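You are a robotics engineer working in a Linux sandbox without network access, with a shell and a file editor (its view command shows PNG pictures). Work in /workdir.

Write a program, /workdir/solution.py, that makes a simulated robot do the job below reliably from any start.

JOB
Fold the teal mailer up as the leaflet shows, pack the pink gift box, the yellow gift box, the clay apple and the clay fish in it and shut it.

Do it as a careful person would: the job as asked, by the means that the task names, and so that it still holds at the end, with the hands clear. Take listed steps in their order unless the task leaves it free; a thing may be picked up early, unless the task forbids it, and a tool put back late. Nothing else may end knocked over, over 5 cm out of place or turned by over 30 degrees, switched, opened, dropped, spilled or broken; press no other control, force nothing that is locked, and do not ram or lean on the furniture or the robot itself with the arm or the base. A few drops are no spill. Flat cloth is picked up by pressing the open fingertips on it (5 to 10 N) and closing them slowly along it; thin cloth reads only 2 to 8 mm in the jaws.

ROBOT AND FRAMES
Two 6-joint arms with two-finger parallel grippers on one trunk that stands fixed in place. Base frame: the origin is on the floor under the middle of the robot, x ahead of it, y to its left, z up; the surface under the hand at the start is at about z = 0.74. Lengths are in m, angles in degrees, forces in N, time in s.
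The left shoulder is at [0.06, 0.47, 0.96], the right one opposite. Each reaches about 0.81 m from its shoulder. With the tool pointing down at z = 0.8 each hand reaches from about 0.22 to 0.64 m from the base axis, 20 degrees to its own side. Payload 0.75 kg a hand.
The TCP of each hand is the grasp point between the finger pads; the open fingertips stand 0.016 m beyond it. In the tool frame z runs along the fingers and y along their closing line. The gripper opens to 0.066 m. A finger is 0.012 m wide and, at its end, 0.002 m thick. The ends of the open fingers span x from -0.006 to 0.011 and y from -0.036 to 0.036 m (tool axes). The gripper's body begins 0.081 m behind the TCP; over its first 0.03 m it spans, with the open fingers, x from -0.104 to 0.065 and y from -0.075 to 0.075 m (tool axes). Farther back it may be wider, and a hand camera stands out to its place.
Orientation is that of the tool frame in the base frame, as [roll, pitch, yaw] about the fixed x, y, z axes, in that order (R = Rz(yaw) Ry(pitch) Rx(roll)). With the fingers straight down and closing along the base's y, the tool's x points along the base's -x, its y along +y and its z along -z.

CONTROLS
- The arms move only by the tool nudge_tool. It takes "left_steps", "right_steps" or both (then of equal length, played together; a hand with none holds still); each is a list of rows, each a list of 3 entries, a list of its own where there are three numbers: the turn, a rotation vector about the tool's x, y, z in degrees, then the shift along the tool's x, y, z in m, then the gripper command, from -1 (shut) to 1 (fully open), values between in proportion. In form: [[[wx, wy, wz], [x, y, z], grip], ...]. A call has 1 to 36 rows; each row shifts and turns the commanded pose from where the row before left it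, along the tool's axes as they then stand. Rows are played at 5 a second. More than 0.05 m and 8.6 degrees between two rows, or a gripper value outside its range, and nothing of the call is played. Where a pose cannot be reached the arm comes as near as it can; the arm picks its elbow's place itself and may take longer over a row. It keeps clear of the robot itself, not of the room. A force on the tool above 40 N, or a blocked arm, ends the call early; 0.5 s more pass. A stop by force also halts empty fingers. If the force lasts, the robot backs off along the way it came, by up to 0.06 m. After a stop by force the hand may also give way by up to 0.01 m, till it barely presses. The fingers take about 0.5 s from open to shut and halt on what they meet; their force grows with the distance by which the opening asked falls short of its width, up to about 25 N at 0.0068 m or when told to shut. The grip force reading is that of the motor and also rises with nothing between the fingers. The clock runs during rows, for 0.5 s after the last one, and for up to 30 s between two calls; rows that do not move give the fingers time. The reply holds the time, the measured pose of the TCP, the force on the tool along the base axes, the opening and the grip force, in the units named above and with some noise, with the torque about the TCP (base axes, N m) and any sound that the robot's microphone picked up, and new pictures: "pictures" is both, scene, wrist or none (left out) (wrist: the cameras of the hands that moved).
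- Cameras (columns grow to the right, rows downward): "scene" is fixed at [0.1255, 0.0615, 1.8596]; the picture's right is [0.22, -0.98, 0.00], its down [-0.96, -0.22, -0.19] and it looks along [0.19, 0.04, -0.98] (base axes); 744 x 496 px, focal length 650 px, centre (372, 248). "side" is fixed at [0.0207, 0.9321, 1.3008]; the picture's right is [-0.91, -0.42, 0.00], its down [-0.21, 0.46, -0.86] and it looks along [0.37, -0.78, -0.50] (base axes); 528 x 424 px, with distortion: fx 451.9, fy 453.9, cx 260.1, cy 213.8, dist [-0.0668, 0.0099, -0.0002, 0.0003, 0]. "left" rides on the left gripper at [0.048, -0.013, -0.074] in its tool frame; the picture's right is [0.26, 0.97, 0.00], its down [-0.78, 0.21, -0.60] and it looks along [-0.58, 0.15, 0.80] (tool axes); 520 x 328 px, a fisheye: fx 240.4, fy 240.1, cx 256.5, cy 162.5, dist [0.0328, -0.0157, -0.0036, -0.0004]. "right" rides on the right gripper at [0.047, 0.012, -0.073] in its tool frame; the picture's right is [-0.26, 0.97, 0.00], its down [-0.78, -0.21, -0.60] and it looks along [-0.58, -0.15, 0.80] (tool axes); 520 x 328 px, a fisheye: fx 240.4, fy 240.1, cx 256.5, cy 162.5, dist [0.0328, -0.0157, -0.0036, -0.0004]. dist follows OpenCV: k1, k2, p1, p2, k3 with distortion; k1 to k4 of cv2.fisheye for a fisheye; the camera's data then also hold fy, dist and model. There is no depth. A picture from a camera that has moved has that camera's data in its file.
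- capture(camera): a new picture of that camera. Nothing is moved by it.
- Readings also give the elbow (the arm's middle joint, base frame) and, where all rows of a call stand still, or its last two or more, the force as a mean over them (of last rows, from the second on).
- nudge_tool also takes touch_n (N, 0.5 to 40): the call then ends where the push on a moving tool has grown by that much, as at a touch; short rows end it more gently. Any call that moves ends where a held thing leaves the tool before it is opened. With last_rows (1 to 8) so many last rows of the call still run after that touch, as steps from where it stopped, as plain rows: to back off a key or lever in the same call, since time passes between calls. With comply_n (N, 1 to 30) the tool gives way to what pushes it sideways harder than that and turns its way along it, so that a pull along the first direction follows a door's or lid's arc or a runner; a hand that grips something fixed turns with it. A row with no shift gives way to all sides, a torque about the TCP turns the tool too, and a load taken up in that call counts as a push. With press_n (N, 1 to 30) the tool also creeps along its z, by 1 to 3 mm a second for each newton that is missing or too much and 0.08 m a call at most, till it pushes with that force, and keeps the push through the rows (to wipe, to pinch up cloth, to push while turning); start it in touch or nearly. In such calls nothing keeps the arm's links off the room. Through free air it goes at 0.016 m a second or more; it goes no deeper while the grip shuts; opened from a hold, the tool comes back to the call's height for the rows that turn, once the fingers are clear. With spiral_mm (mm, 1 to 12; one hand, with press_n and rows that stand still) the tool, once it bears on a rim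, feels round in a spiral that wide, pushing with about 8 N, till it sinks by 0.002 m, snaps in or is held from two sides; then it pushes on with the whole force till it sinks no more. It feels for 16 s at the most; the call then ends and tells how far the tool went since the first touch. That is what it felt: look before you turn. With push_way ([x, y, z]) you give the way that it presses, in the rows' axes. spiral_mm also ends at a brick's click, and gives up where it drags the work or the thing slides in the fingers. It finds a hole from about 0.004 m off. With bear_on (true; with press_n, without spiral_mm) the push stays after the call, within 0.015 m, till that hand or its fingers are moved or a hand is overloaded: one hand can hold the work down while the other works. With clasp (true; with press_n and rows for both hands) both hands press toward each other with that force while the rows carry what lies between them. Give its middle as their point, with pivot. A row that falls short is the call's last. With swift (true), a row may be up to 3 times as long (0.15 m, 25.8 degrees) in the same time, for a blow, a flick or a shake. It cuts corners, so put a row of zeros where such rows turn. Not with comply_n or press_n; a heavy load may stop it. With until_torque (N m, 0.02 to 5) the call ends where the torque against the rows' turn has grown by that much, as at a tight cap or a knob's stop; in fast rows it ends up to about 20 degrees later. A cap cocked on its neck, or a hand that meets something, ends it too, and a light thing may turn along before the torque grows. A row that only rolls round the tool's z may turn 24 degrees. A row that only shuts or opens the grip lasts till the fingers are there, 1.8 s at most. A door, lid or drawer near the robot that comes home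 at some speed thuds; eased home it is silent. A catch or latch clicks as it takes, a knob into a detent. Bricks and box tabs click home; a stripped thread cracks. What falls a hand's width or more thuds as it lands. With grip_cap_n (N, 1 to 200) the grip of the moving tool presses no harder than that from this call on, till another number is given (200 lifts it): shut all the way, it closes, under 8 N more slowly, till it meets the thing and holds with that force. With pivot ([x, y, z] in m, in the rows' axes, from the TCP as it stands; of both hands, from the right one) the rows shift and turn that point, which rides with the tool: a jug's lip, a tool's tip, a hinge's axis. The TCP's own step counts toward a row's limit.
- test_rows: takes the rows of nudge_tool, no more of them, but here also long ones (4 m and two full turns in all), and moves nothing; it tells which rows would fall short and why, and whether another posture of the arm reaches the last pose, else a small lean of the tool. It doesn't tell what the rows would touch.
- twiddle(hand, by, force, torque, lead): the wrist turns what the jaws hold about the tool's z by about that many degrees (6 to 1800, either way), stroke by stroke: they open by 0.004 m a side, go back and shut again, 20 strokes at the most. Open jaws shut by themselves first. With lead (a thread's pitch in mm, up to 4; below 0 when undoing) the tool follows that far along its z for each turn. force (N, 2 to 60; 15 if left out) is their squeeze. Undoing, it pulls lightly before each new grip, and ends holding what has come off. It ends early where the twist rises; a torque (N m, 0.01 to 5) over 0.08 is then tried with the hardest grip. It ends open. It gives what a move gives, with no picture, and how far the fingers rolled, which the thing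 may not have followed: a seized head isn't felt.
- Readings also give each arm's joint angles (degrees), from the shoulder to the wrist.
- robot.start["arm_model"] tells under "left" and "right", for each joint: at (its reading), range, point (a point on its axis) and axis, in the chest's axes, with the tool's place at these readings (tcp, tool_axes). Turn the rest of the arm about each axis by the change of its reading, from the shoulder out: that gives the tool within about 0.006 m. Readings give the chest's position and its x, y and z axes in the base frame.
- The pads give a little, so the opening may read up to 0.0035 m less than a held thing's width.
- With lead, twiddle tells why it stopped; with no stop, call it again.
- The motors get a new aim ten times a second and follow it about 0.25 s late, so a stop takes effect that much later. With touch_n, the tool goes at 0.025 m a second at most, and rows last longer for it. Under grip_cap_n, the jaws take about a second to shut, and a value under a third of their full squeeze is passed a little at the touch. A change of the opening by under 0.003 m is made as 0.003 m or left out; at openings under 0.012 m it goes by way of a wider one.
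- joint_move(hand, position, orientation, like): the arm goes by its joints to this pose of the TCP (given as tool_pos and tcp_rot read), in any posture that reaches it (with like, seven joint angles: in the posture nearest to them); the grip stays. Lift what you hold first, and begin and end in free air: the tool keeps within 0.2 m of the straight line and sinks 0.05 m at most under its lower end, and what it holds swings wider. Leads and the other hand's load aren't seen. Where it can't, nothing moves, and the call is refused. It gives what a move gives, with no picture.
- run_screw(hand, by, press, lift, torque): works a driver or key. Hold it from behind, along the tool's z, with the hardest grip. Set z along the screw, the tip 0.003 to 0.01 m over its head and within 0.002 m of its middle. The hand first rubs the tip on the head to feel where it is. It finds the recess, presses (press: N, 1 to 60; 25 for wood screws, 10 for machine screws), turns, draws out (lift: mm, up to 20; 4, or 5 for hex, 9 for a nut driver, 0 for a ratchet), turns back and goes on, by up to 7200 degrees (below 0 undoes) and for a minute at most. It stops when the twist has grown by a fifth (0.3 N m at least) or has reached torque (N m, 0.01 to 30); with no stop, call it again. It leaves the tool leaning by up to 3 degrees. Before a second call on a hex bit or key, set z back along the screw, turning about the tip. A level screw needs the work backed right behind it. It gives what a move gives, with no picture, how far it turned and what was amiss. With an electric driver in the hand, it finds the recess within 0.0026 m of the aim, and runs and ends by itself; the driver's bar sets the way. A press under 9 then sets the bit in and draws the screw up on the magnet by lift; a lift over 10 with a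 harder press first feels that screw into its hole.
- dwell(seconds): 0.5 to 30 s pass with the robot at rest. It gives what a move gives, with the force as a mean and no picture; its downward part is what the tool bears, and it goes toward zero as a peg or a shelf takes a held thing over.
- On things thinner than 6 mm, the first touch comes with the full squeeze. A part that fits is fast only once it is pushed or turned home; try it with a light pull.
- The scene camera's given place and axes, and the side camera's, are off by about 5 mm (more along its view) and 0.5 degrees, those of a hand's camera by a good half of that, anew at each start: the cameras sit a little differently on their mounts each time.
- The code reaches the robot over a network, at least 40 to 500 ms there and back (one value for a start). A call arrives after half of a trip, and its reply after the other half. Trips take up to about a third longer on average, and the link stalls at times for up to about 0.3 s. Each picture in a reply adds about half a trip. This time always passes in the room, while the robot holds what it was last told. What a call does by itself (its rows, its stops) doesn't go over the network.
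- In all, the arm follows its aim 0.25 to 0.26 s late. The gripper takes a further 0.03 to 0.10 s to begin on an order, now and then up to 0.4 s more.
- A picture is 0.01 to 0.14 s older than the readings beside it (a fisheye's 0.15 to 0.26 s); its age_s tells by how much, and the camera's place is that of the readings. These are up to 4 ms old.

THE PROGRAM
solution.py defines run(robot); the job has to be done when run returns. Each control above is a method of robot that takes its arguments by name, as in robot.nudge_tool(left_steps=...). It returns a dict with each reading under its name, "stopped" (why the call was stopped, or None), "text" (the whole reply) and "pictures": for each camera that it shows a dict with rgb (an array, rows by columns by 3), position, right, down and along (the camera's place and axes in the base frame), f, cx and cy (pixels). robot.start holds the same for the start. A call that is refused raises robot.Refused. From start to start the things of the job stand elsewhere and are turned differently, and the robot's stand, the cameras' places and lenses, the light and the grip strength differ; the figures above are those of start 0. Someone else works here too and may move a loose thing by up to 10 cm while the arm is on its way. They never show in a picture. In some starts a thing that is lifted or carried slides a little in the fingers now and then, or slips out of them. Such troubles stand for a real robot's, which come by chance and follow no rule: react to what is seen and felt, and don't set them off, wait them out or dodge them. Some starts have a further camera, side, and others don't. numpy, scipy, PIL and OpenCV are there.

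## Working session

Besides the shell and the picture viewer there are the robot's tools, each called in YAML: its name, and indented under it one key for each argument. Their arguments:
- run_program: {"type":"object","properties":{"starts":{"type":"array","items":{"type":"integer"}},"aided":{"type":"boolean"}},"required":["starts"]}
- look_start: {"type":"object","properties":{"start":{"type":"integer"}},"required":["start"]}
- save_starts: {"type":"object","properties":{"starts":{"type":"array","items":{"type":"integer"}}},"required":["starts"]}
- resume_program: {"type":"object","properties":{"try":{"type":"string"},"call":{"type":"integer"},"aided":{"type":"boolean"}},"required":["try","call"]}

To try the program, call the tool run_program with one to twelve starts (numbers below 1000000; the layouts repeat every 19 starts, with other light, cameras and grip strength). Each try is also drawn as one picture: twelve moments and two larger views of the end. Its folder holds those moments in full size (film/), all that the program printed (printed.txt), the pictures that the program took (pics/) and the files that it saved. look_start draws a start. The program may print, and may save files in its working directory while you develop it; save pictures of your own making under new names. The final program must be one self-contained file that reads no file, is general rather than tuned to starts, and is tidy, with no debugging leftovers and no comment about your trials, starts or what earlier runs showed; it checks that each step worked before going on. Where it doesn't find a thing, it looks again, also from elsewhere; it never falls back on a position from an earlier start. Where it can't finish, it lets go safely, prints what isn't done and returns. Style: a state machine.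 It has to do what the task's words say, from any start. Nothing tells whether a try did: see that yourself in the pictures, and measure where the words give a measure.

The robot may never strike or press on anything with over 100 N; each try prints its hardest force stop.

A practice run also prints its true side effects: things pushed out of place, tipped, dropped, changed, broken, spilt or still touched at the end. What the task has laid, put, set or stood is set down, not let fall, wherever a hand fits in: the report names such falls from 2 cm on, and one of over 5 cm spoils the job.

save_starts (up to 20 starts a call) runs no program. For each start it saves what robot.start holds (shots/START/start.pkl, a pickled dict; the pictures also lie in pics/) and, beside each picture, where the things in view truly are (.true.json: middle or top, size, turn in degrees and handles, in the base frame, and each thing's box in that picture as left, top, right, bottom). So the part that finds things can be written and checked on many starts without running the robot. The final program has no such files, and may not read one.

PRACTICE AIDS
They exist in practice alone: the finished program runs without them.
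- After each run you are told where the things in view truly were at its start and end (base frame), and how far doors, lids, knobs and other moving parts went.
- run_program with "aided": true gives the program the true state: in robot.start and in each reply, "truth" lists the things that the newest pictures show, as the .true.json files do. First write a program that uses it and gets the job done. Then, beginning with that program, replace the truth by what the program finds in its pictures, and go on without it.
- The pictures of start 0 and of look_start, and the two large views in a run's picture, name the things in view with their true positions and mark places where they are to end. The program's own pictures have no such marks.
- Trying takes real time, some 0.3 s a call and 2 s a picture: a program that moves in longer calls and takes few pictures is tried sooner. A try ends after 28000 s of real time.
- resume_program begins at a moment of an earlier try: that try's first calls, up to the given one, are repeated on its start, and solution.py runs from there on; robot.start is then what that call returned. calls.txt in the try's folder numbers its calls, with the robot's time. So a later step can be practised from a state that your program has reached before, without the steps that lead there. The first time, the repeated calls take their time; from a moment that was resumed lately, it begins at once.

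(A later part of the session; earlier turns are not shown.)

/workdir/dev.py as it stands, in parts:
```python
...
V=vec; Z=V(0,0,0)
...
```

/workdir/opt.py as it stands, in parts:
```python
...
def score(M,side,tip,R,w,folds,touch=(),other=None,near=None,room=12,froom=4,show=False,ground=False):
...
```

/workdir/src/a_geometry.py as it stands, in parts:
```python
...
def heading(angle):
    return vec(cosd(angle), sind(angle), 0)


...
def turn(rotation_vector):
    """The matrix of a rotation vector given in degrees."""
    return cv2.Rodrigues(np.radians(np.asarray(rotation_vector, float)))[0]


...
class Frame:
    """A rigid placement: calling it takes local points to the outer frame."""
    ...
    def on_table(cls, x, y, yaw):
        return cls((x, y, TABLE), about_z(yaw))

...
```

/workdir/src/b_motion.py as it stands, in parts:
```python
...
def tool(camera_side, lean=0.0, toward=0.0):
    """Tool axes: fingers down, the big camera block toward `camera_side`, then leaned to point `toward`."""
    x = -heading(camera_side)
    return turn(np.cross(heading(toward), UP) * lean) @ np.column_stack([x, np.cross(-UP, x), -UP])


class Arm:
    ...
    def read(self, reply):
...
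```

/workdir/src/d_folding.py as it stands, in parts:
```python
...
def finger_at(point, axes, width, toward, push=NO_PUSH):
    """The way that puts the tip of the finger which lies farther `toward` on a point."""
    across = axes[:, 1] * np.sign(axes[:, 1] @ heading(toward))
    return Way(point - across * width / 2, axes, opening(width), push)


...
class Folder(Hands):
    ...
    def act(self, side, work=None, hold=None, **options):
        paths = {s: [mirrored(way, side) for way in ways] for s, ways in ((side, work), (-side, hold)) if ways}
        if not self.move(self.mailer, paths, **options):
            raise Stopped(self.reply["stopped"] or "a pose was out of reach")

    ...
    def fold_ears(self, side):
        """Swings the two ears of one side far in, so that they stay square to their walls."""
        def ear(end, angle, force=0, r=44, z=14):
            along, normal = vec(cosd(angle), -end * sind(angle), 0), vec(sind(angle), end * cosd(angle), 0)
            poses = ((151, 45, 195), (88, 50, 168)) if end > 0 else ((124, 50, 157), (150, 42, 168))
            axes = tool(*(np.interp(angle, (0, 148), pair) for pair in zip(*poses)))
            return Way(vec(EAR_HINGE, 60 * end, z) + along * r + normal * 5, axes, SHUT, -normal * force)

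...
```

```bash
cd /workdir; cat src/d_folding.py; echo -----; cat dev.py; echo -----; cat solution.py
```

```text
# ---------------------------------------------------------------- folding

ASIDE = vec(240, -20, 130)               # where a hand can turn freely beside the mailer
NO_PUSH = np.zeros(3)


def mirrored(way, side):
    """A way that is written for the right side of the mailer, for that side or the left one."""
    flip = vec(side, 1, 1)
    return Way(None if way.tip is None else way.tip * flip,
               None if way.axes is None else way.axes * flip[:, None] * vec(1, side, 1),
               way.grip, None if way.push is None else way.push * flip)


def finger_at(point, axes, width, toward, push=NO_PUSH):
    """The way that puts the tip of the finger which lies farther `toward` on a point."""
    across = axes[:, 1] * np.sign(axes[:, 1] @ heading(toward))
    return Way(point - across * width / 2, axes, opening(width), push)


def on_panel(name, u, v, folds):
    """A point on the outer face of a panel, and the panel's axes."""
    frame = panel_frames(folds)[name]
    return frame(vec(u, v, 0)), frame.axes


def to_front(angle):
    """Tips a hand over toward the front of the mailer, or turns the back wall up."""
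    return turn([angle, 0, 0])


class Folder(Hands):
    """The folding moves. Each is written for the right hand at work on the right side, the left one holding."""

    mailer = None

    def act(self, side, work=None, hold=None, **options):
        paths = {s: [mirrored(way, side) for way in ways] for s, ways in ((side, work), (-side, hold)) if ways}
        if not self.move(self.mailer, paths, **options):
            raise Stopped(self.reply["stopped"] or "a pose was out of reach")

    def aside(self, side, work=None, hold=None):
        """Turns the hands, beside the mailer, into the poses that these ways have."""
        self.act(side, work and [Way(ASIDE, work.axes, work.grip, NO_PUSH)],
                 hold and [Way(ASIDE * vec(-1, 1, 1), hold.axes, hold.grip, NO_PUSH)], by_joints=True)

    def hold_down(self, side, way, force, work=None):
        """Sets the holding hand down, and presses from where it has truly come to rest."""
        over = way.tip + vec(0, -6, 95)
        self.act(side, hold=[Way(over)])
        self.act(side, work, [Way(way.tip + 17 * UP), Way(way.tip, push=-5 * UP)], step=20)
        arm = self.arms[-side]
        arm.aim = arm.joints + arm.offsets
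        self.act(side, hold=[Way(push=-force * UP * 0.7), Way(push=-force * UP), Way()])

    def let_go(self, side, work=None):
        """Takes the holding hand up and aside."""
        at = self.mailer.local(self.arms[-side].goal.origin) * vec(side, 1, 1)
        self.act(side, work, [Way(at + 6 * UP, push=NO_PUSH), Way(at + vec(-10, -6, 95)), Way(ASIDE * vec(-1, 1, 1))])

    def raise_front(self):
        """Lifts the front wall by its edge, then bends it far over from behind so that it stays upright."""
        steep, leaning = tool(180, 8, 90), to_front(10) @ tool(180, 35, 180)

        def at(v, z, push=NO_PUSH, axes=steep, width=FULL_OPENING):
            return finger_at(vec(24, v, z), axes, width, 270, push)

        def edge(angle, along, across):
            c, s = cosd(angle), sind(angle)
            return at(-WALL_HINGE - 58.5 * c, 58.5 * s, along * vec(0, c, -s) + across * vec(0, s, c))

        def face(angle, force):
            point, axes = on_panel("front", 24, -WALL_HINGE - 44, {"front": angle})
            return at(point[1], point[2] + 4, force * axes[:, 2], leaning, 26)

        holding = Way(vec(5, 35, 6), tool(0, 40, 0), opening(28))
        self.aside(1, at(0, 0), holding)
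        self.act(1, [at(-128, 70)])
        self.hold_down(1, holding, 25, [at(-128, 15), at(-127, 0, -3 * UP)])
        self.act(1, [at(-117.5, 0, -3 * UP), Way(push=vec(0, 8, -3)), Way(push=vec(0, 16, -3)), Way(), Way()],
                 [Way(), Way(push=vec(0, -4, -25)), Way(push=vec(0, -9, -25))], step=4)
        self.act(1, [edge(1, 16, 0), edge(12, 16, 4), edge(22, 16, 4), edge(40, 14, 4)], step=1.8)
        self.act(1, [edge(25, 10, 0), at(-125, 22)], [Way(push=-20 * UP)], step=4)
        self.look(front=15)
        self.act(1, [at(-122, 5), at(-112, 6, vec(0, 1, 0)), at(-104, 16, vec(0, 3, 1)), at(-95, 28, vec(0, 4, 1)),
                     at(-80, 38, vec(0, 4, 1), leaning, 46), at(-61, 44, vec(0, 4, 0), leaning, 26)], step=6)
        self.act(1, [face(105, 5), face(120, 5), face(135, 5), face(150, 7)], step=6)
        self.wait(10)
        self.act(1, [face(angle, 0) for angle in range(135, 59, -15)], step=12)
        self.let_go(1, [at(-90, 100, axes=leaning, width=26), Way(ASIDE)])
        self.look(front=87)

    def raise_back(self):
        """Lifts the lid by a wing's edge, then swings the back wall up and far over with a finger under that wing."""
        hinge, corner, outward = vec(0, WALL_HINGE, BOARD / 2), vec(105, 217.8, 0), heading(71)
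        steep = turn(np.cross(UP, outward) * 8) @ tool(161, 20, 161)

        def swung(point, angle):
            return hinge + to_front(angle) @ (point - hinge)

        def edge(angle, along=0, across=0, off=0, up=0):
            return finger_at(swung(corner + outward * off, angle) + UP * (2 + up), steep, FULL_OPENING, 71,
                             to_front(angle) @ (UP * across - outward * along))

        def rod(angle, u, r, force=0, under=None, width=FULL_OPENING):
            normal = to_front(angle) @ UP
            axes = tool(90, 50, 180) @ about_z(-min(angle, 105))
            under = 12 * max(0, 1 - angle / 90) if under is None else under
            tip = swung(vec(u, WALL_HINGE + r, 0), angle) - normal * under + axes[:, 1] * width / 2
            return Way(tip, axes, opening(width), normal * force)

        holding = Way(vec(15, -20, 3), tool(270), opening(60))
        self.aside(1, edge(0), holding)
        self.act(1, [edge(0, off=9, up=70)])
        self.hold_down(1, holding, 22, [edge(0, off=9, up=15), edge(0, across=-2, off=9)])
        self.act(1, [edge(0, 0, -2), edge(0, 9, -2), Way(), Way()], step=4)
        self.act(1, [edge(0.5, 9), edge(12, 9, 2), edge(27, 9, 2)], step=3)
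        self.act(1, [edge(18, 5), edge(12, off=12), edge(12, off=12, up=50)], step=8)
        self.look(lid=8)
        self.act(1, [rod(0, 155, 145, under=-50)], by_joints=True)
        self.act(1, [rod(0, 150, 145, under=-15), rod(0, 145, 145, under=-2)], step=20)
        self.act(1, [rod(0, 118, 145, under=-2), rod(10, 118, 135, 2), rod(18, 113, 105, 3)] +
                 [rod(angle, 108, 95, 3) for angle in (28, 40, 55, 70, 88)], step=7)
        self.act(1, [rod(angle, 108, 95) for angle in (75, 60, 45)] + [rod(35, 160, 95)], step=12)
        self.let_go(1)
        self.look(back=35)
        holding = Way(vec(-138, -12, 7), tool(0, 50, 0), OPEN)
        self.aside(1, hold=holding)
        self.hold_down(1, holding, 26, [rod(30, 108, 95)])
        self.act(1, [rod(angle, u, 95, force, width=width) for angle, u, force, width in (
            (45, 108, 3, 66), (60, 108, 3, 66), (75, 104, 3, 60), (90, 98, 3, 50), (105, 92, 3, 40),
            (120, 90, 3, 36), (135, 90, 4, 36), (151, 90, 7, 36))], step=7)
        self.wait(10)
        self.act(1, [rod(angle, u, 95, width=width) for angle, u, width in (
            (135, 90, 36), (120, 95, 40), (100, 105, 55), (85, 112, 66), (78, 112, 66), (78, 170, 66))], step=12)
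        self.let_go(1, [Way(ASIDE)])
        self.look(back=87)

    def fold_ears(self, side):
        """Swings the two ears of one side far in, so that they stay square to their walls."""
        def ear(end, angle, force=0, r=44, z=14):
            along, normal = vec(cosd(angle), -end * sind(angle), 0), vec(sind(angle), end * cosd(angle), 0)
            poses = ((151, 45, 195), (88, 50, 168)) if end > 0 else ((124, 50, 157), (150, 42, 168))
            axes = tool(*(np.interp(angle, (0, 148), pair) for pair in zip(*poses)))
            return Way(vec(EAR_HINGE, 60 * end, z) + along * r + normal * 5, axes, SHUT, -normal * force)

        holding = Way(vec(-35, -22, 3), tool(270), opening(56))
        self.aside(side, ear(1, 0), holding)
        self.hold_down(side, holding, 18, [ear(1, -30, r=110, z=60)])
        for end in (1, -1):
            self.act(side, [ear(end, 0, r=72, z=25), ear(end, -32, r=68), ear(end, -32)], step=20)
            self.act(side, [ear(end, angle, 2.5) for angle in (-15, 0, 20, 40, 60, 80, 100, 120, 135, 148)], step=8)
            self.wait(8)
            self.act(side, [ear(end, angle) for angle in (120, 95, 70)] + [ear(end, 40, r=90, z=30)], step=15)
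        self.let_go(side, [Way(ASIDE)])
        self.look(**{f"{SIDES[side]} {end} ear": 90 for end in ENDS.values()})
-----
"""dev harness: loads src/*.py into one namespace, logs, keeps state for resume, reads truth"""
import glob,pickle,json,os,copy,sys
for _f in sorted(glob.glob('/workdir/src/*.py')): exec(compile(open(_f).read(),_f,'exec'))
A=np.array
CAL={5:{1:[.7,.42,-.12,-1.87,-.49,4.99],-1:[-2.34,-.83,.86,6.52,.29,5.32]},14:{1:[.07,.43,-.49,-1.85,2.13,-1.78],-1:[.76,-.36,.29,-.91,-1.2,-.97]}}
def pname(n):
    n=n.replace('teal mailer ','')
    for a,b in((' wall top',' top'),(' wall',''),('lid wing','wing'),(' flap','')): n=n.replace(a,b)
    return n
def ab(k): return {'base':'B','front':'F','back':'K','lid':'L','tuck':'T'}.get(k) or ''.join(w[0] for w in k.split())
class Spy:
    """wraps the robot: counts calls, keeps the truth"""
    def __init__(s,robot,n=0,T=None):
        s.r=robot; s.n=n; s.T=T or {}; s.start=robot.start; s.Refused=getattr(robot,'Refused',Exception); s.see(robot.start)
    def see(s,r):
        if r.get('truth'): s.fresh=set()
        for t in r.get('truth',[]): k=pname(t['name']); s.T[k]=t; s.fresh.add(k)
    fresh=set()
    def __getattr__(s,k):
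        f=getattr(s.r,k)
        def g(**a):
            r=f(**a); s.n+=1; s.see(r); return r
        return g
    def folds(s): return {k:t['now'] for k,t in s.T.items() if 'now' in t}
    def frame(s):
        m=s.T['teal mailer']; return Frame.on_table(m['centre'][0]*1e3,m['centre'][1]*1e3,m['yaw'])
def hand_parts(w):
    box=lambda x,y,z:A([[a,b,c] for a in x for b in y for c in z],float); P={}
    for s in(1,-1):
        y=w/2
        P['fin%+d'%s]=np.vstack([box((-3.5,8.5),(s*y,s*(y+2)),(16,)),box((-23,28),(s*y,s*(y+25)),(-50,-60))])
        P['root%+d'%s]=box((-18,20),(s*(y+2),s*(y+22)),(-60,-81))
    P['rail']=box((-32,22),(-75,75),(-81,-90)); P['rail2']=box((-32,-10),(-75,75),(-90,-111)); P['body']=box((-30,25),(-25,25),(-90,-135))
    P['d405']=box((-21,21),(-21,21),(-23,0))@about_y(25).T+[-82.5,0,-104]; P['mount']=box((-70,-30),(-15,15),(-110,-130))
    P['fish']=box((36,65),(-25,25),(-68,-95)); P['wrist']=box((-28,28),(-32,32),(-135,-215))
    return {k:p-TIP for k,p in P.items()}
from scipy.spatial import ConvexHull
def _grid(P,ds=3.):
    o=P.outline; lo,hi=o.min(0),o.max(0); g=np.stack(np.meshgrid(np.arange(lo[0],hi[0],ds*2),np.arange(lo[1],hi[1],ds*2)),-1).reshape(-1,2)
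    g=g[[cv2.pointPolygonTest(o[:,:2].astype(np.float32),tuple(map(float,p)),False)>=0 for p in g]]
    e=np.vstack([a+(b-a)*np.linspace(0,1,int(np.linalg.norm(b-a)/ds)+2)[:,None] for a,b in zip(o,np.roll(o,1,0))])
    return np.vstack([np.c_[g,np.full(len(g),1.5)],e])
GRID={k:_grid(P) for k,P in PANELS.items()}
_H={}
def hulls(w):
    w=round(w)
    if w not in _H:
        o={}
        for k,p in hand_parts(w).items():
            h=ConvexHull(p); E={tuple(sorted((s[i],s[j]))) for s in h.simplices for i,j in((0,1),(1,2),(0,2))}
            o[k]=(h.equations,np.vstack([p[a]+(p[b]-p[a])*np.linspace(0,1,9)[:,None] for a,b in E]))
        _H[w]=o
    return _H[w]
def clear(pose,w,folds,other=None,lim=8,table=True):
    """clearances under lim of a hand (tip frame in the mailer frame) to panels, table, other hand"""
    F=panel_frames(folds); out={}
    for k,(eq,pts) in hulls(w).items():
        if table: out[k,'table']=pose(pts)[:,2].min()
        for n in PANELS: out[k,ab(n)]=(pose.local(F[n](GRID[n]))@eq[:,:3].T+eq[:,3]).max(1).min()-1.5
        if other:
            for n,(_,p2) in hulls(other[1]).items(): out[k,'O'+n]=(pose.local(other[0](p2))@eq[:,:3].T+eq[:,3]).max(1).min()
    return ' '.join('%s/%s:%.0f'%(a,b,d) for (a,b),d in sorted(out.items(),key=lambda x:x[1]) if d<lim)
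class D(Hands):
    def __init__(s,robot,start,resume=None):
        st=pickle.load(open('/workdir/shots/%d/start.pkl'%(start%19),'rb')); s.hist={}; s.v={}
        s.f=open('log.txt','w',buffering=1)
        if resume:
            H=pickle.load(open(glob.glob('/workdir/runs/%s*/hist.pkl'%resume[0])[0],'rb')); d=H[resume[1]]
            s.hist={k:v for k,v in H.items() if k<=resume[1]}; s.robot=Spy(robot,resume[1],dict(d['T'])); s.arms={}; s.v=dict(d['v'])
            for k,a in d['arms'].items():
                s.arms[k]=Arm.__new__(Arm); s.arms[k].__dict__.update({n:(Frame(*v) if isinstance(v,tuple) else v) for n,v in a.items()})
        else:
            super().__init__(Spy(robot))
            for k,a in s.arms.items(): a.offsets=A(CAL[start][k]); a.resume()
        s.F=s.robot.frame()
    def log(s,*a): print(*a,file=s.f)
    def save(s):
        s.hist[s.robot.n]=dict(T=dict(s.robot.T),v=dict(s.v),arms={k:{n:((v.origin,v.axes) if isinstance(v,Frame) else v) for n,v in a.__dict__.items()} for k,a in s.arms.items()})
        pickle.dump(s.hist,open('hist.pkl','wb'))
    def angles(s):
        m=s.robot.T['teal mailer']; T=s.robot.T
        return 'M%s y%d t%d '%(np.round(A(m['centre'])*1e3).astype(int).tolist(),m['yaw'],m['tilt'])+' '.join('%s=%.0f'%(ab(k),t['now']) for k,t in sorted(T.items()) if k in s.robot.fresh and abs(t.get('now',0))>0.7)
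    def mv(s,tag,ways,cap=None,**kw):
        ok=s.move(s.F,ways,**kw)
        for a in s.arms.values(): a.torque=A(s.reply[a.name+'_wrist_torque'])
        s.save(); o='%d %s'%(s.robot.n,tag)
        for k in ways:
            a=s.arms[k]; p=s.F.local(a.pose.origin)
            o+=' %s%s e%s F%s w%.0f'%('R' if k>0 else 'L',p.round().astype(int).tolist(),(p-s.F.local(a.goal.origin)).round().astype(int).tolist(),(a.force@s.F.axes).round().astype(int).tolist(),a.width)
        ex=[l for l in s.reply['text'].split('\n') if not l.startswith(('time','left_','right_','chest','stops so')) and 'joints allow' not in l]
        if cap: s.cap(*cap.split()); o+=' | '+s.angles()
        s.log(o.replace(', ',','),ex or '','' if ok else 'STOPPED')
        return ok
    def cap(s,*cams):
        fr=set()
        for c in cams: s.robot.capture(camera=c); fr|=s.robot.fresh; s.save()
        s.robot.fresh=fr
    def hold(s,t): s.wait(t); s.save()
    def fold(s,k): return s.robot.T[k]['now']
def trailing(axes,toward,width=66):
    y=axes[:,1]; return y*np.sign(y@heading(toward))*width/2
V=vec; Z=V(0,0,0)
def _chk(s,folds=None,lim=5):
    if folds: s.v.setdefault('fo',{}).update(folds)
    fo=dict(s.v.get('fo',{})); I=s.F.inverse(); W={k:(a.grip+1)*33 for k,a in s.arms.items()}; P={k:I@a.goal for k,a in s.arms.items()}
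    s.log('      R:',clear(P[1],W[1],fo,(P[-1],W[-1]),lim=lim),' L:',clear(P[-1],W[-1],fo,lim=lim),' q',*[s.arms[k].aim.round().astype(int).tolist() for k in(1,-1)])
D.chk=_chk
class DryBot:
    def __init__(s): s.start=pickle.load(open('/workdir/shots/14/start.pkl','rb'))
    def __getattr__(s,k): return lambda **a:{}
def dry(run):
    """runs an experiment without the robot: reach and clearances only"""
    os.makedirs('/tmp/dry',exist_ok=True); os.chdir('/tmp/dry')
    def play(s,c,**k):
        for a in s.arms.values(): a.joints=a.aim-a.offsets
        s.reply={'text':''}; return True
    D.play=play; D.wait=lambda s,t:None; D.dry=True; D.log=lambda s,*a:print(*a)
    D.mv=lambda s,tag,ways,cap=None,**kw:(print(tag),s.move(s.F,ways,**kw))[1]
    run(DryBot())
D.dry=False
def _re(s,*cams):
    if not s.dry:
        if cams: s.cap(*cams)
        s.F=s.robot.frame()
D.re=_re

# ---- path-wide clearance check (dry runs)
G4={k:_grid(P,4.) for k,P in PANELS.items()}; _E={}
def eqs(w):
    w=round(w)
    if w not in _E:
        H=hulls(w); E=[np.unique(e.round(4),axis=0) for e,_ in H.values()]
        _E[w]=(list(H),np.vstack(E),np.cumsum([0]+[len(e) for e in E[:-1]]),[p for _,p in H.values()])
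    return _E[w]
def gaps(pose,w,P):
    """(parts x) least distance and index of the nearest point"""
    names,E,idx,_=eqs(w); L=pose.local(P); m=np.flatnonzero((np.abs(L[:,0]+20)<125)&(np.abs(L[:,1])<110)&(L[:,2]<35))
    if not len(m): return np.full(len(names),35.),np.zeros(len(names),int)
    d=np.maximum.reduceat(L[m]@E[:,:3].T+E[:,3],idx,axis=1); return np.minimum(d.min(0),35),m[d.argmin(0)]
def sweep(s,rows,M,fo0,fo1,lim=7,flim=0):
    n=len(next(iter(rows.values()))); worst={}; I=M.inverse()
    def note(k,d,i):
        if d<worst.get(k,(1e9,))[0]: worst[k]=(d,i)
    for i in range(n):
        t=i/max(n-1,1); F=panel_frames({k:fo0.get(k,0)+(fo1.get(k,0)-fo0.get(k,0))*t for k in {*fo0,*fo1}})
        P=np.vstack([F[k](G4[k]) for k in PANELS]); who=np.concatenate([[ab(k)]*len(G4[k]) for k in PANELS])
        st={k:(rows[k][i] if k in rows else (a.aim,a.grip)) for k,a in s.arms.items()}
        pose={k:I@s.arms[k].tip_at(st[k][0]) for k in st}; W={k:(st[k][1]+1)*33 for k in st}
        for k in st:
            h='R' if k>0 else 'L'; names,_,_,pts=eqs(W[k]); d,j=gaps(pose[k],W[k],P)
            for nm,x,y,p in zip(names,d,j,pts):
                note((h,nm,who[y]),x-1.5,i); w=M(pose[k](p))
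                if not nm.startswith('fin'): note((h,nm,'table'),w[:,2].min()-TABLE,i)
                note((h,nm,'stand'),np.maximum(w[:,0]-180,w[:,2]-833).min()-8,i)
            pt=I(s.arms[k].chain(st[k][0])[1]); seg=pt[2]+(pt[3]-pt[2])*np.linspace(0,1,12)[:,None]
            note((h,'forearm','card'),np.linalg.norm(P[::5,None]-seg,axis=2).min()-45,i)
            m=np.ptp(s.arms[k].range,axis=1)/2-np.abs(st[k][0]-s.arms[k].range.mean(1)); note((h,'joint',str(m.argmin())),m.min()-1,i)
        d,_=gaps(pose[1],W[1],pose[-1](np.vstack(eqs(W[-1])[3])))
        for nm,x in zip(eqs(W[1])[0],d): note(('R',nm,'hand'),x-3,i)
    return ' '.join('%s.%s/%s:%.0f@%d'%(*k,d,i) for k,(d,i) in sorted(worst.items(),key=lambda x:x[1][0]) if d<(flim if k[1].startswith('fin') and k[2] not in('hand','stand') else lim))+' [%d]'%n
_dry0=dry
def dry(run):
    def mv(s,tag,ways,cap=None,fo=None,**kw):
        f0=dict(s.v.setdefault('fo',{})); s.v['fo'].update(fo or {})
        rows=s.trace(s.F,ways,**{k:v for k,v in kw.items() if k in('step','swing','by_joints')})
        print(tag,sweep(s,rows,s.F,f0,s.v['fo']),*[rows[k][-1][0].round().astype(int).tolist() for k in rows]); return s.move(s.F,ways,**kw)
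    def go(r): D.mv=mv; D.chk=lambda s,folds=None,**k:s.v.setdefault('fo',{}).update(folds or {}); run(r)
    _dry0(go)
_mv0=D.mv
def _mv(s,tag,ways,fo=None,**kw):
    s.v.setdefault('fo',{}).update(fo or {}); return _mv0(s,tag,ways,**kw)
D.mv=_mv
def MR(s,R): return np.diag([s,1,1])@R@np.diag([1,s,1])
def _press(s,side,force):
    a=s.arms[side]; a.aim=a.joints+a.offsets
    return s.mv('press',{side:[Way(push=(s.F.axes.T@a.push+force)/2),Way(push=force),Way()]})
D.press=_press


class J(Folder,D):
    """the real steps, with truth for eyes"""
    snap=None
    def __init__(s,robot,start,resume=None):
        D.__init__(s,robot,start,resume); s.v.setdefault('fo',{})
    mailer=property(lambda s:s.F,lambda s,f:setattr(s,'F',f))
    def act(s,side,work=None,hold=None,fo=None,cap=None,**kw):
        f=sys._getframe(1); tag='%s:%d'%(f.f_code.co_name[:9],f.f_lineno)
        paths={k:[mirrored(w,side) for w in ways] for k,ways in((side,work),(-side,hold)) if ways}
        if cap is None and s.snap and work and f.f_code.co_name not in('aside','let_go','hold_down'): cap=SIDES[side]
        if not s.mv(tag,paths,cap=cap,fo=fo,**kw): raise Stopped(tag)
    def wait(s,t):
        if not s.dry: Hands.wait(s,t); s.save()
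    def look(s,**fo):
        s.v['fo'].update(fo)
        if not s.dry:
            s.cap('scene'); s.F=s.robot.frame(); s.log(s.robot.n,'look',s.angles())
-----
import sys; sys.path.insert(0,'/workdir')
from dev import *
def run(robot):
    d=J(robot,14,('020',6)); d.snap=True; d.look()
    d.act(1,[Way(V(200,0,130))],[Way(V(-200,0,130))])
    d.raise_front(); d.raise_back(); d.fold_ears(1); d.fold_ears(-1)
if __name__=='__main__': dry(run)
```

View /workdir/start0/pics/000_scene.png

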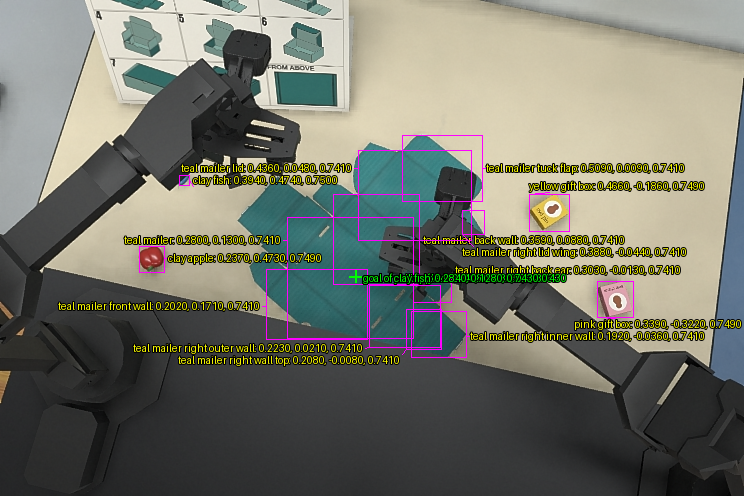

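```bash
cd /workdir; cat runs/035*/solution.py; echo ------; cat runs/039*/solution.py; echo -----; cat runs/029*/solution.py; echo ----; cat opt.py; cat lg pv dr
```

```text
import sys; sys.path.insert(0,'/workdir')
from dev import *
def run(robot):
    d=D(robot,14,('034',147)); d.re(); d.v['fo']={'front':70,'lid':15,'back':76,**{f'{a} {b} ear':90 for a in('left','right') for b in('front','back')}}
    for s in(1,):
        S=V(s,1,1); nm=SIDES[s]; cam=nm+' scene'
        def fo(o,a=0): return {nm+' outer':o,nm+' top':a/2,nm+' inner':a/2}
        def on(o,a,u,z=0):
            f=panel_frames({'right outer':o,'right top':a/2,'right inner':a/2})['right inner']; return f(V(u,-3,z)),f.axes
        def way(p,lean,tilt,w,finger,push):
            R=turn([tilt,0,0])@tool(270,lean,180)
            return Way(S*(p+finger*trailing(R,180,w)),MR(s,R),opening(w),S*push)
        def edge(o,radial,tang,back=0,up=2,w=66,lean=8):
            p,A_=on(o,0,INNER_END+back,1.5); tilt=np.interp(o,[20,60],[0,20]); R=turn([tilt,0,0])@tool(270,lean,180)
            return way(p+R[:,2]*up,lean,tilt,w,1,A_@V(-radial,0,tang))
        def roll(a,w,finger,F=4,lean=5,u=194):
            p,A_=on(90,a,u); return way(p-A_[:,2]*(1+2*(finger<0)*0),lean,20,w,finger,A_[:,2]*F)
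        d.mv('a',{-s:[Way(S*V(-240,-30,130),MR(s,tool(270,12,0)),SHUT)],s:[way(V(235,-3,120),8,0,66,1,Z)]},by_joints=True)
        d.mv('b',{-s:[Way(S*V(-55,-14,100))]})
        d.mv('dn',{-s:[Way(S*V(-42,-12,20)),Way(S*V(-40,-12,3),push=V(0,0,-5))],s:[edge(0,0,0,10,-15),edge(0,0,-2,10)]},step=20)
        d.press(-s,V(0,0,-20))
        d.mv('in',{s:[edge(0,0,-2),edge(0,8,-2),Way(),Way()]},step=4,cap=nm)
        d.mv('lift',{s:[edge(.5,8,0),edge(10,8,1.6),edge(20,7,1.6)]},step=3,cap=nm,fo=fo(20))
        d.mv('lift',{s:[edge(30,5,1.6),edge(45,3,1.6,0,6)]},step=5,cap=nm,fo=fo(45))
        d.mv('lift',{s:[edge(60,1,1.6,0,12,45,14),edge(70,0,2,0,18,30,18)]},step=8,fo=fo(70))
        d.mv('lift',{s:[roll(0,28,1,2,20)]},step=8,cap=cam,fo=fo(90))
        d.mv('roll',{s:[roll(25,28,1,4,22),roll(50,28,1,4,22)]},step=6,cap=nm,fo=fo(90,50))
        d.mv('roll',{s:[roll(75,28,1,4,20),roll(90,25,1,4,18),roll(100,0,1,4,12),Way()]},step=6,cap=nm+' side',fo=fo(90,100))
        w=lambda a:100-on(90,a,194)[0][0]
        d.mv('open',{s:[roll(100,w(100),-1,4,12),Way()]},step=5)
        d.mv('down',{s:[roll(a,w(a),-1,lean=12) for a in(110,120)]},step=4,cap=nm,fo=fo(90,120))
        d.mv('leave',{-s:[Way(S*V(-42,-12,8),push=Z),Way(S*V(-58,-14,85)),Way(S*V(-120,-20,100))]},cap=nm)
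        for A_ in((130,140),(150,160),(170,180)):
            d.mv('down',{s:[roll(a,w(a),-1,lean=0) for a in A_]},step=4,cap=nm,fo=fo(90,A_[-1]))
        d.mv('squeeze',{s:[way(V(90,-3,24),0,20,0,0,Z),Way(),Way(),Way()]},cap=nm+' side')
        d.mv('rel',{s:[Way(grip=opening(30)),Way(),Way(),way(V(90,-25,90),0,20,30,0,Z)]},cap=nm+' side scene')
if __name__=='__main__': dry(run)
------
import sys; sys.path.insert(0,'/workdir')
from dev import *
def run(robot):
    d=D(robot,14,('035',155)); d.F=Frame.on_table(370,-1,-90); d.v['fo']={'front':70,'lid':15,'back':76,**{f'{a} {b} ear':90 for a in('left','right') for b in('front','back')}}
    for s in(1,):
        S=V(s,1,1); nm=SIDES[s]; cam=nm+' scene'; CS=270
        def fo(o,t,i): return {nm+' outer':o,nm+' top':t,nm+' inner':i}
        def on(o,t,i,dd):
            f=panel_frames({'right outer':o,'right top':t,'right inner':i})['right inner']; return f(V(INNER_HINGE+dd,-3,0)),f.axes
        def way(p,lean,tilt,w,finger,push=Z):
            R=turn([tilt,0,0])@tool(CS,lean,180)
            return Way(S*(p+finger*trailing(R,180,w)),MR(s,R),opening(w),S*push)
        def edge(t,F,back=0):
            p,A_=on(0,t,17,57+back); return way(p-UP*1,8,0,66,1,-unit(p-V(OUTER_HINGE,-3,0))*F)
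        d.v['fo'].update(fo(0,23,18))
        d.mv('more',{s:[edge(30,8),edge(40,7)]},step=3,cap=nm,fo=fo(0,40,17))
        d.mv('off',{s:[edge(25,3),edge(12,0,6),way(V(235,-3,30),8,0,66,1),way(V(280,-3,100),8,0,66,1)]},step=10,cap=nm,fo=fo(0,15,4))
        CS=90
        d.mv('turn',{s:[way(V(270,-3,80),30,0,66,1)]},by_joints=True)
        d.mv('dn',{s:[way(V(230,-3,20),40,0,66,1),way(V(222,-3,2),40,0,66,1)]},step=15)
        def up(o,w,l,F=2,dd=22):
            p,A_=on(o,22,10,dd); return way(p-A_[:,2],l,0,w,1,A_[:,2]*F)
        d.mv('in',{s:[way(V(195,-3,3),40,0,66,1),up(8,66,40,2,28)]},step=5,cap=nm,fo=fo(8,22,10))
        d.mv('lift',{s:[up(20,66,40),up(32,66,40)]},step=6,cap=nm,fo=fo(32,22,10))
        d.mv('lift',{s:[up(45,55,40),up(60,50,45),up(75,50,50)]},step=6,cap=nm,fo=fo(75,22,10))
        d.mv('back',{s:[up(55,66,45,0),up(32,66,45,0),way(V(230,-3,60),45,0,66,1),way(V(270,-3,100),20,0,66,1)]},step=12,cap=nm,fo=fo(40,15,4))
        CS=270
        def roll(o,t,i,dd,F,lean,w=None):
            p,A_=on(o,t,i,dd); return way(p-A_[:,2]+V(1,0,0),lean,20,w or 101-p[0],-1,A_[:,2]*F)
        d.mv('turn',{s:[way(V(210,-3,130),15,20,45,-1)]},by_joints=True)
        d.mv('dn',{s:[way(V(200,-3,80),15,20,45,-1),way(V(180,-3,62),15,20,45,-1)]},step=15)
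        d.mv('lift',{s:[roll(o,20,10,18,2,18,45) for o in(55,70)]},step=6,cap=nm,fo=fo(70,20,10))
        d.mv('lift',{s:[roll(90,25,15,16,6,18,40)]},step=5,cap=nm,fo=fo(90,25,15))
        d.mv('roll',{s:[roll(90,45,17,15,8,16,36)]},step=3,cap=nm,fo=fo(90,45,17))
        d.mv('roll',{s:[roll(90,65,17,15,9,12,34)]},step=3,cap=nm,fo=fo(90,65,17))
        d.mv('roll',{s:[roll(90,85,17,15,12,8,32)]},step=3,cap=nm,fo=fo(90,85,17))
        d.mv('down',{s:[roll(90,90,30,17,12,5)]},step=3,cap=nm,fo=fo(90,90,30))
        d.mv('leave',{-s:[Way(S*V(-42,-12,8),push=Z),Way(S*V(-58,-14,85)),Way(S*V(-120,-20,100))]})
        d.mv('down',{s:[roll(90,90,50,24,9,0)]},step=3,cap=nm,fo=fo(90,90,50))
        d.mv('down',{s:[roll(90,90,68,38,5,0)]},step=4,cap=nm,fo=fo(90,90,68))
        d.mv('down',{s:[roll(90,90,80,40,3,0)]},step=4,cap=nm,fo=fo(90,90,80))
        d.mv('squeeze',{s:[way(V(90,-3,22),0,20,0,0),Way(),Way(),Way()]},cap=nm+' side')
        d.mv('rel',{s:[Way(grip=opening(50)),Way(),Way(),way(V(90,-25,90),0,20,50,0)]},cap=nm+' side scene')
if __name__=='__main__': dry(run)
-----
import sys; sys.path.insert(0,'/workdir')
from dev import *
def run(robot):
    d=D(robot,14,('028',27)); d.re(); d.v['fo']={'front':83}
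    R={s:tool(90,25,90+90*s) for s in SIDES}
    d.mv('up',{-1:[Way(V(0,35,90),push=Z)],1:[Way(V(100,-40,130))]})
    d.mv('over',{s:[Way(V(s*125,10,100),R[s],SHUT)] for s in SIDES},by_joints=True)
    d.mv('dn',{s:[Way(V(s*125,10,15)),Way(V(s*125,10,3),push=V(0,0,-4))] for s in SIDES},step=15); d.chk()
    d.F=Frame.on_table(325,0,-90)
    d.mv('drag',{s:[Way(V(s*125,10,3),R[s],push=V(0,-3,-4))] for s in SIDES},step=10)
    d.mv('up',{s:[Way(V(s*125,10,90),push=Z)] for s in SIDES},cap='scene'); d.re()
    n=heading(71); F=9; c=V(105,217.8,0)
    R=turn(np.cross(-n,UP)*8)@tool(161,20,161); H=V(0,59,1.5)
    def at(a,p): return H+turn([a,0,0])@(p-H)
    f=lambda p,R=R:p+trailing(R,251)+V(0,0,2)
    d.mv('a',{-1:[Way(V(35,5,90),tool(0,35,0),opening(44))],1:[Way(f(c+n*9+UP*70),R,OPEN)]},by_joints=True)
    d.mv('dn',{-1:[Way(V(35,5,20)),Way(V(35,5,6),push=V(0,0,-22))],1:[Way(f(c+n*9+UP*15)),Way(f(c+n*9),push=V(0,0,-2))]},step=20); d.chk()
    d.mv('in',{1:[Way(f(c)),Way(push=-n*F-UP*2),Way(),Way()],-1:[Way(),Way(),Way(push=n*4-22*UP)]},step=4,cap='right')
    edge=lambda a,F,T:Way(f(at(a,c)),push=turn([a,0,0])@(-n*F+UP*T))
    d.mv('lift',{1:[edge(0.5,F,0),edge(12,F,2),edge(20,F,2)]},step=3,cap='right'); d.chk({'back':20})
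    d.mv('lift',{1:[edge(35,F,2)]},step=4,cap='right')
    d.mv('off',{1:[edge(20,5,0),Way(f(at(14,c+n*10)),push=Z)],-1:[Way(push=V(0,0,-20))]},step=6,cap='right'); d.chk({'back':12})
if __name__=='__main__': dry(run)
----
"""offline search for hand orientations with room to spare"""
from dev import *
from scipy.optimize import differential_evolution
ST=pickle.load(open('/workdir/shots/14/start.pkl','rb')); ARM={s:Arm(s,ST) for s in SIDES}
G5={k:_g[::1] for k,_g in ((k,__import__('dev')._grid(P,4.)) for k,P in PANELS.items())}
_C={}
def cloud(folds,touch=()):
    key=(tuple(sorted(folds.items())),tuple(touch))
    if key not in _C:
        F=panel_frames(folds); _C[key]=(np.vstack([F[n](G5[n]) for n in PANELS if n not in touch]),np.vstack([F[n](G5[n]) for n in touch]) if touch else None)
    return _C[key]
_E={}
def eqs(w):
    w=round(w)
    if w not in _E:
        H=hulls(w); E=[np.unique(e.round(4),axis=0) for e,_ in H.values()]
        _E[w]=(list(H),np.vstack(E),np.cumsum([0]+[len(e) for e in E[:-1]]),[p for _,p in H.values()])
    return _E[w]
def dist(pose,w,P):
    names,E,idx,_=eqs(w); L=pose.local(P); L=L[(np.abs(L[:,0]+20)<125)&(np.abs(L[:,1])<110)&(L[:,2]<35)]
    if not len(L): return np.full(len(names),35.)
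    return np.minimum(np.maximum.reduceat(L@E[:,:3].T+E[:,3],idx,axis=1).min(0),35)
def other_cloud(pose,w): return pose(np.vstack(eqs(w)[3]))
def score(M,side,tip,R,w,folds,touch=(),other=None,near=None,room=12,froom=4,show=False,ground=False):
    pose=Frame(tip,R); names,_,_,pts=eqs(w); P,T=cloud(folds,touch); fin=A([n.startswith('fin') for n in names])
    out={}; c=0
    def add(tag,d,need):
        nonlocal c
        for n,x,y in zip(names,d,np.broadcast_to(need,len(names))):
            if x<y: c+=(y-x)**2; out[n+'/'+tag]=round(float(x))
    add('card',dist(pose,w,P)-1.5,np.where(fin,froom,room))
    if T is not None: add('touch',(dist(pose,w,T)-1.5)*np.where(fin,3,1),np.where(fin,-1,room))
    if other is not None: add('hand',dist(pose,w,other),room+3)
    W=[M(pose(p)) for p in pts]
    add('table',A([x[:,2].min()-TABLE for x in W]),np.where(fin,-9 if ground else 1,room))
    add('stand',A([np.maximum(x[:,0]-180,x[:,2]-833).min() for x in W]),room+8)
    q=ARM[side].solve(M@pose@Frame(-TIP),vec(0,0,0,0,90,0) if near is None else near)
    if q is None: return (1e4+np.linalg.norm(M(tip-216*R[:,2])-ARM[side].shoulder)*10,None,'far')
    m=np.ptp(ARM[side].range,axis=1)/2-np.abs(q-ARM[side].range.mean(1)); c+=(np.maximum(A([10,8,8,18,12,18])-m,0)**2).sum()+max(0,18-abs(q[4]))**2*.5
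    if near is not None: c+=(np.maximum(np.abs(q-near)-45,0)**2).sum()*.1
    return c,q,out
def search(fn,bounds,seed=0,it=25,pop=10,reg=None):
    """fn(params)->list of score kwargs"""
    def total(x,show=False):
        t=0; q=None
        for k in fn(x):
            c,q,o=score(near=q,**k); t+=c
            if show: print('   ',round(c),None if q is None else q.round().astype(int).tolist(),o)
        return t+(reg(x) if reg else 0)
    r=differential_evolution(total,bounds,seed=seed,maxiter=it,popsize=pop,polish=False,tol=0.02)
    print('best',r.x.round().astype(int).tolist(),round(r.fun,1)); total(r.x,True); return r.x
#!/bin/bash
r=$(ls -d /workdir/runs/${1:-}* | tail -1); echo $r; cat $r/log.txt | cut -c1-${2:-260}; tail -5 $r/printed.txt
#!/bin/bash
# pv cam cols scale [run] [from] [to]
r=$(ls -d /workdir/runs/${4:-}* | tail -1)
cd $r/pics; python3 /workdir/sheet.py /workdir/view/$1.png $2 $3 $(ls *_$1.png | sed -n "${5:-2},${6:-\$}p")
#!/bin/bash
cd /workdir; python3 solution.py 2>&1 | sed -E 's/[LR].fin[+-]1\/B:-[012]@[0-9]* ?//g' | grep -E '@|Error|Trouble|File "/workdir/src/d' | cut -c1-${1:-150}
```

```bash
cd /workdir; cat > /tmp/t.py <<'E'
import sys; sys.path.insert(0,'/workdir')
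from opt import *
M=Frame.on_table(372,0,-90)
for c in ((105,217.8),(120,212.7)):
  for lean in (20,28,35,42):
    for cs in (161,341):
        outward=heading(71); R=turn(np.cross(UP,outward)*8)@tool(cs,lean,161)
        w=finger_at(V(*c,2)+outward*9,R,66,71)
        print(c,lean,cs,score(M,1,w.tip,R,66,{'front':87},touch=('right wing',),ground=True))
print(ARM[1].range)
E
python3 /tmp/t.py | sed -E 's/np.float64//g; s/array//g' | cut -c1-220
```

```text
(105, 217.8) 20 161 ((24.89721525429726), ([ 30.07129905,  66.98971094,  37.21283222,  20.58375615,
        66.68667197, -46.2206562 ]), {})
(105, 217.8) 20 341 ((13.788673493733361), ([ 29.7882702 ,  65.71331031,  40.14078745,  20.88519641,
        65.23883523, 132.85920688]), {})
(105, 217.8) 28 161 ((0.0), ([ 28.3710522 ,  61.18063473,  51.44876811,  30.0401677 ,
        54.65958172, -55.53848245]), {})
(105, 217.8) 28 341 ((0.0), ([ 28.09232994,  60.53429816,  53.26090876,  30.51334981,
        53.78192159, 123.46433506]), {})
(105, 217.8) 35 161 ((0.0), ([ 26.91979044,  58.43388629,  59.96775454,  40.89499619,
        47.27205953, -66.21136227]), {})
(105, 217.8) 35 341 ((0.0), ([ 26.65171497,  58.07819165,  61.33133284,  41.55021595,
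        46.66860289, 112.63857108]), {})
(105, 217.8) 42 161 ((0.0), ([ 25.53982667,  57.05297122,  66.4518686 ,  54.27157932,
        42.59914608, -79.4257358 ]), {})
(105, 217.8) 42 341 ((0.0), ([25.28957958, 56.92100453, 67.49749803, 55.07895382, 42.24018484,
       99.29124684]), {})
(120, 212.7) 20 161 ((0.5793327865805658), ([ 29.03881732,  62.76113914,  45.80630721,  21.46351342,
        62.96711283, -48.97230826]), {})
(120, 212.7) 20 341 ((0.0), ([ 28.74338046,  61.83337817,  48.03785073,  21.75266713,
        61.8576702 , 130.1933437 ]), {})
(120, 212.7) 28 161 ((0.0), ([ 27.26293843,  58.30149202,  57.37138706,  31.37334131,
        52.5587268 , -58.54907968]), {})
(120, 212.7) 28 341 ((0.0), ([ 26.97156047,  57.77983089,  58.94264183,  31.84457214,
        51.80185688, 120.4726596 ]), {})
(120, 212.7) 35 161 ((0.0), ([ 25.74492377,  56.08741826,  64.87822955,  42.64413554,
        46.03934993, -69.60687004]), {})
(120, 212.7) 35 341 ((0.0), ([ 25.46427353,  55.80678573,  66.10393806,  43.29528327,
        45.51101912, 109.24970355]), {})
(120, 212.7) 42 161 ((0.0), ([ 24.29930184,  55.04872517,  70.74935109,  56.27070097,
        42.13130695, -83.0856528 ]), {})
(120, 212.7) 42 341 ((0.0), ([24.0368795 , 54.96953006, 71.70473655, 57.05848574, 41.82663337,
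       95.64598171]), {})
[[-175.  175.]
 [-104.   70.]
 [   2.  178.]
 [-175.  175.]
 [-105.  126.]
 [-175.  175.]]
```

```bash
cd /workdir; python3 - <<'E'
p='src/d_folding.py'; s=open(p).read()
s=s.replace("vec(105, 217.8, 0)","vec(112, 215.4, 0)").replace("tool(161, 20, 161)","tool(161, 28, 161)")
s=s.replace("""            self.act(side, [ear(end, angle) for angle in (120, 95, 70)] + [ear(end, 40, r=90, z=30)], step=15)
""","""            self.act(side, [ear(end, angle) for angle in (120, 95, 70)] + [ear(end, 40, r=90, z=30)], step=15)
        for end in (-1, 1) if straighten else ():
            self.act(side, [ear(end, 0, r=30, z=40, off=36), ear(end, 0, r=-6, z=40, off=30)], step=20)
            self.act(side, [ear(end, 0, 2, r=-6, z=40, off=1), Way(), Way(), Way()], step=5)
            self.act(side, [ear(end, 0, r=-6, z=40, off=15), ear(end, 0, r=50, z=40, off=20)], step=15)
""").replace("def fold_ears(self, side):","def fold_ears(self, side, straighten=False):").replace("r=44, z=14):","r=44, z=14, off=5):").replace("normal * 5, axes","normal * off, axes")
open(p,'w').write(s)
E
sed -i 's/d.fold_ears(-1)/d.fold_ears(-1,True)/' solution.py; ./dr 220
```

```text
hold_down:53 R.rail/stand:-2@5 R.rail2/stand:-2@5 [6] [68, 43, 83, -10, 51, -17] [44, 47, 87, 63, 31, -97]
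hold_down:56 R.rail/stand:-2@0 R.rail2/stand:-2@0 [4] [44, 47, 87, 63, 31, -97]
raise_fro:82 R.rail/stand:-2@0 R.rail2/stand:-2@0 R.fin+1/F:-1@5 [8] [67, 44, 82, -9, 51, -18] [44, 47, 87, 63, 31, -97]
raise_fro:84 R.fin+1/F:-1@1 R.rail2/stand:6@0 R.rail/stand:7@0 [26] [65, 41, 80, -9, 56, -21]
raise_fro:87 R.fin+1/F:-3@5 R.rail/stand:2@2 R.rail2/stand:3@3 [20] [55, 31, 108, 61, 15, -95]
raise_bac:118 R.fin-1/rw:-2@3 [7] [30, 60, 54, 31, 53, -56]
raise_bac:119 R.fin-1/rw:-2@1 [27] [30, 49, 61, 29, 57, -53]
raise_bac:124 R.fin-1/rw:-5@5 R.fin+1/hand:5@35 R.joint/1:5@4 [37] [31, 28, 108, 76, 43, -117]
raise_bac:126 R.fin+1/hand:5@1 [15] [21, 42, 89, 66, 52, -60]
raise_bac:132 R.fin+1/rfe:-7@33 R.fin-1/rw:-7@3 [34] [39, 31, 120, 99, 38, -156]
raise_bac:136 R.fin+1/rfe:-7@0 [19] [22, 27, 110, 72, 49, -110]
fold_ears:154 R.fin+1/rbe:-6@5 R.fin-1/rbe:-5@6 R.rail/L:5@20 R.rail2/rw:6@20 [21] [40, 42, 105, 107, 30, -57]
fold_ears:156 R.rail/L:5@0 R.rail2/rw:6@0 [11] [25, 34, 113, 74, 46, -81]
fold_ears:153 R.fish/stand:-9@7 R.rail/stand:-6@7 R.wrist/stand:6@7 [10] [51, 30, 139, 159, 40, -142]
fold_ears:154 R.fin+1/rfe:-11@20 R.fin-1/rfe:-4@5 R.fish/rfe:-0@20 R.rail/stand:3@0 R.root+1/rfe:3@19 R.fish/stand:3@0 [21] [48, 35, 114, 107, 21, -114]
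fold_ears:156 R.fin+1/rfe:-11@0 R.fish/rfe:-0@0 R.root+1/rfe:3@0 [11] [33, 28, 130, 123, 33, -127]
fold_ears:154 L.fin-1/lbe:-6@5 L.fin+1/lbe:-5@6 L.rail/lw:5@20 L.rail2/lw:6@20 [21] [39, 40, 109, 112, 31, -62]
fold_ears:156 L.rail/lw:5@0 L.rail2/lw:6@0 [11] [24, 33, 117, 77, 45, -84]
fold_ears:153 L.fish/stand:-17@7 L.rail/stand:-6@7 L.body/stand:2@7 L.wrist/stand:3@7 [10] [51, 30, 142, 163, 42, -144]
fold_ears:154 L.fin-1/lfe:-11@20 L.fin+1/lfe:-4@5 L.fish/stand:-4@0 L.rail/stand:-2@0 L.fish/lfe:-0@20 L.root-1/lfe:3@19 [21] [48, 33, 117, 114, 21, -120]
fold_ears:156 L.fin-1/lfe:-11@0 L.fish/lfe:-0@0 L.root-1/lfe:3@0 [11] [32, 27, 134, 127, 34, -130]
fold_ears:158 L.fish/stand:-12@5 L.fin-1/lfe:-3@3 L.fin+1/lfe:-3@3 [8] [56, 25, 137, 166, 32, -141]
fold_ears:159 L.fin+1/lfe:-6@6 L.fish/stand:-5@0 L.fin-1/lfe:-4@6 L.fin-1/F:-1@5 [10] [52, 26, 133, 158, 31, -137]
fold_ears:160 L.fin+1/lfe:-6@0 L.fin-1/lfe:-4@0 L.fish/stand:4@5 [6] [47, 23, 145, 156, 38, -141]
fold_ears:158 L.rail/lw:-6@11 L.fin+1/lbe:-4@7 L.fin+1/lfe:-3@1 L.fin-1/lbe:-2@7 L.fin-1/lfe:-2@1 L.rail2/lw:3@11 L.fish/stand:4@0 [12] [28, 47, 82, 57, 55, -68]
fold_ears:159 L.fin-1/lw:-8@9 L.fin-1/lbe:-7@5 L.rail/lw:-6@2 L.rail2/lw:-5@6 L.fin+1/lbe:-4@6 L.root-1/lw:-2@9 [10] [30, 43, 90, 60, 52, -72]
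fold_ears:160 L.fin-1/lw:-8@0 L.rail/lw:-6@0 L.rail2/lw:-5@0 L.fin+1/lbe:-4@0 L.root-1/lw:-2@0 L.fin-1/lbe:-0@1 [6] [22, 42, 93, 58, 55, -77]
```

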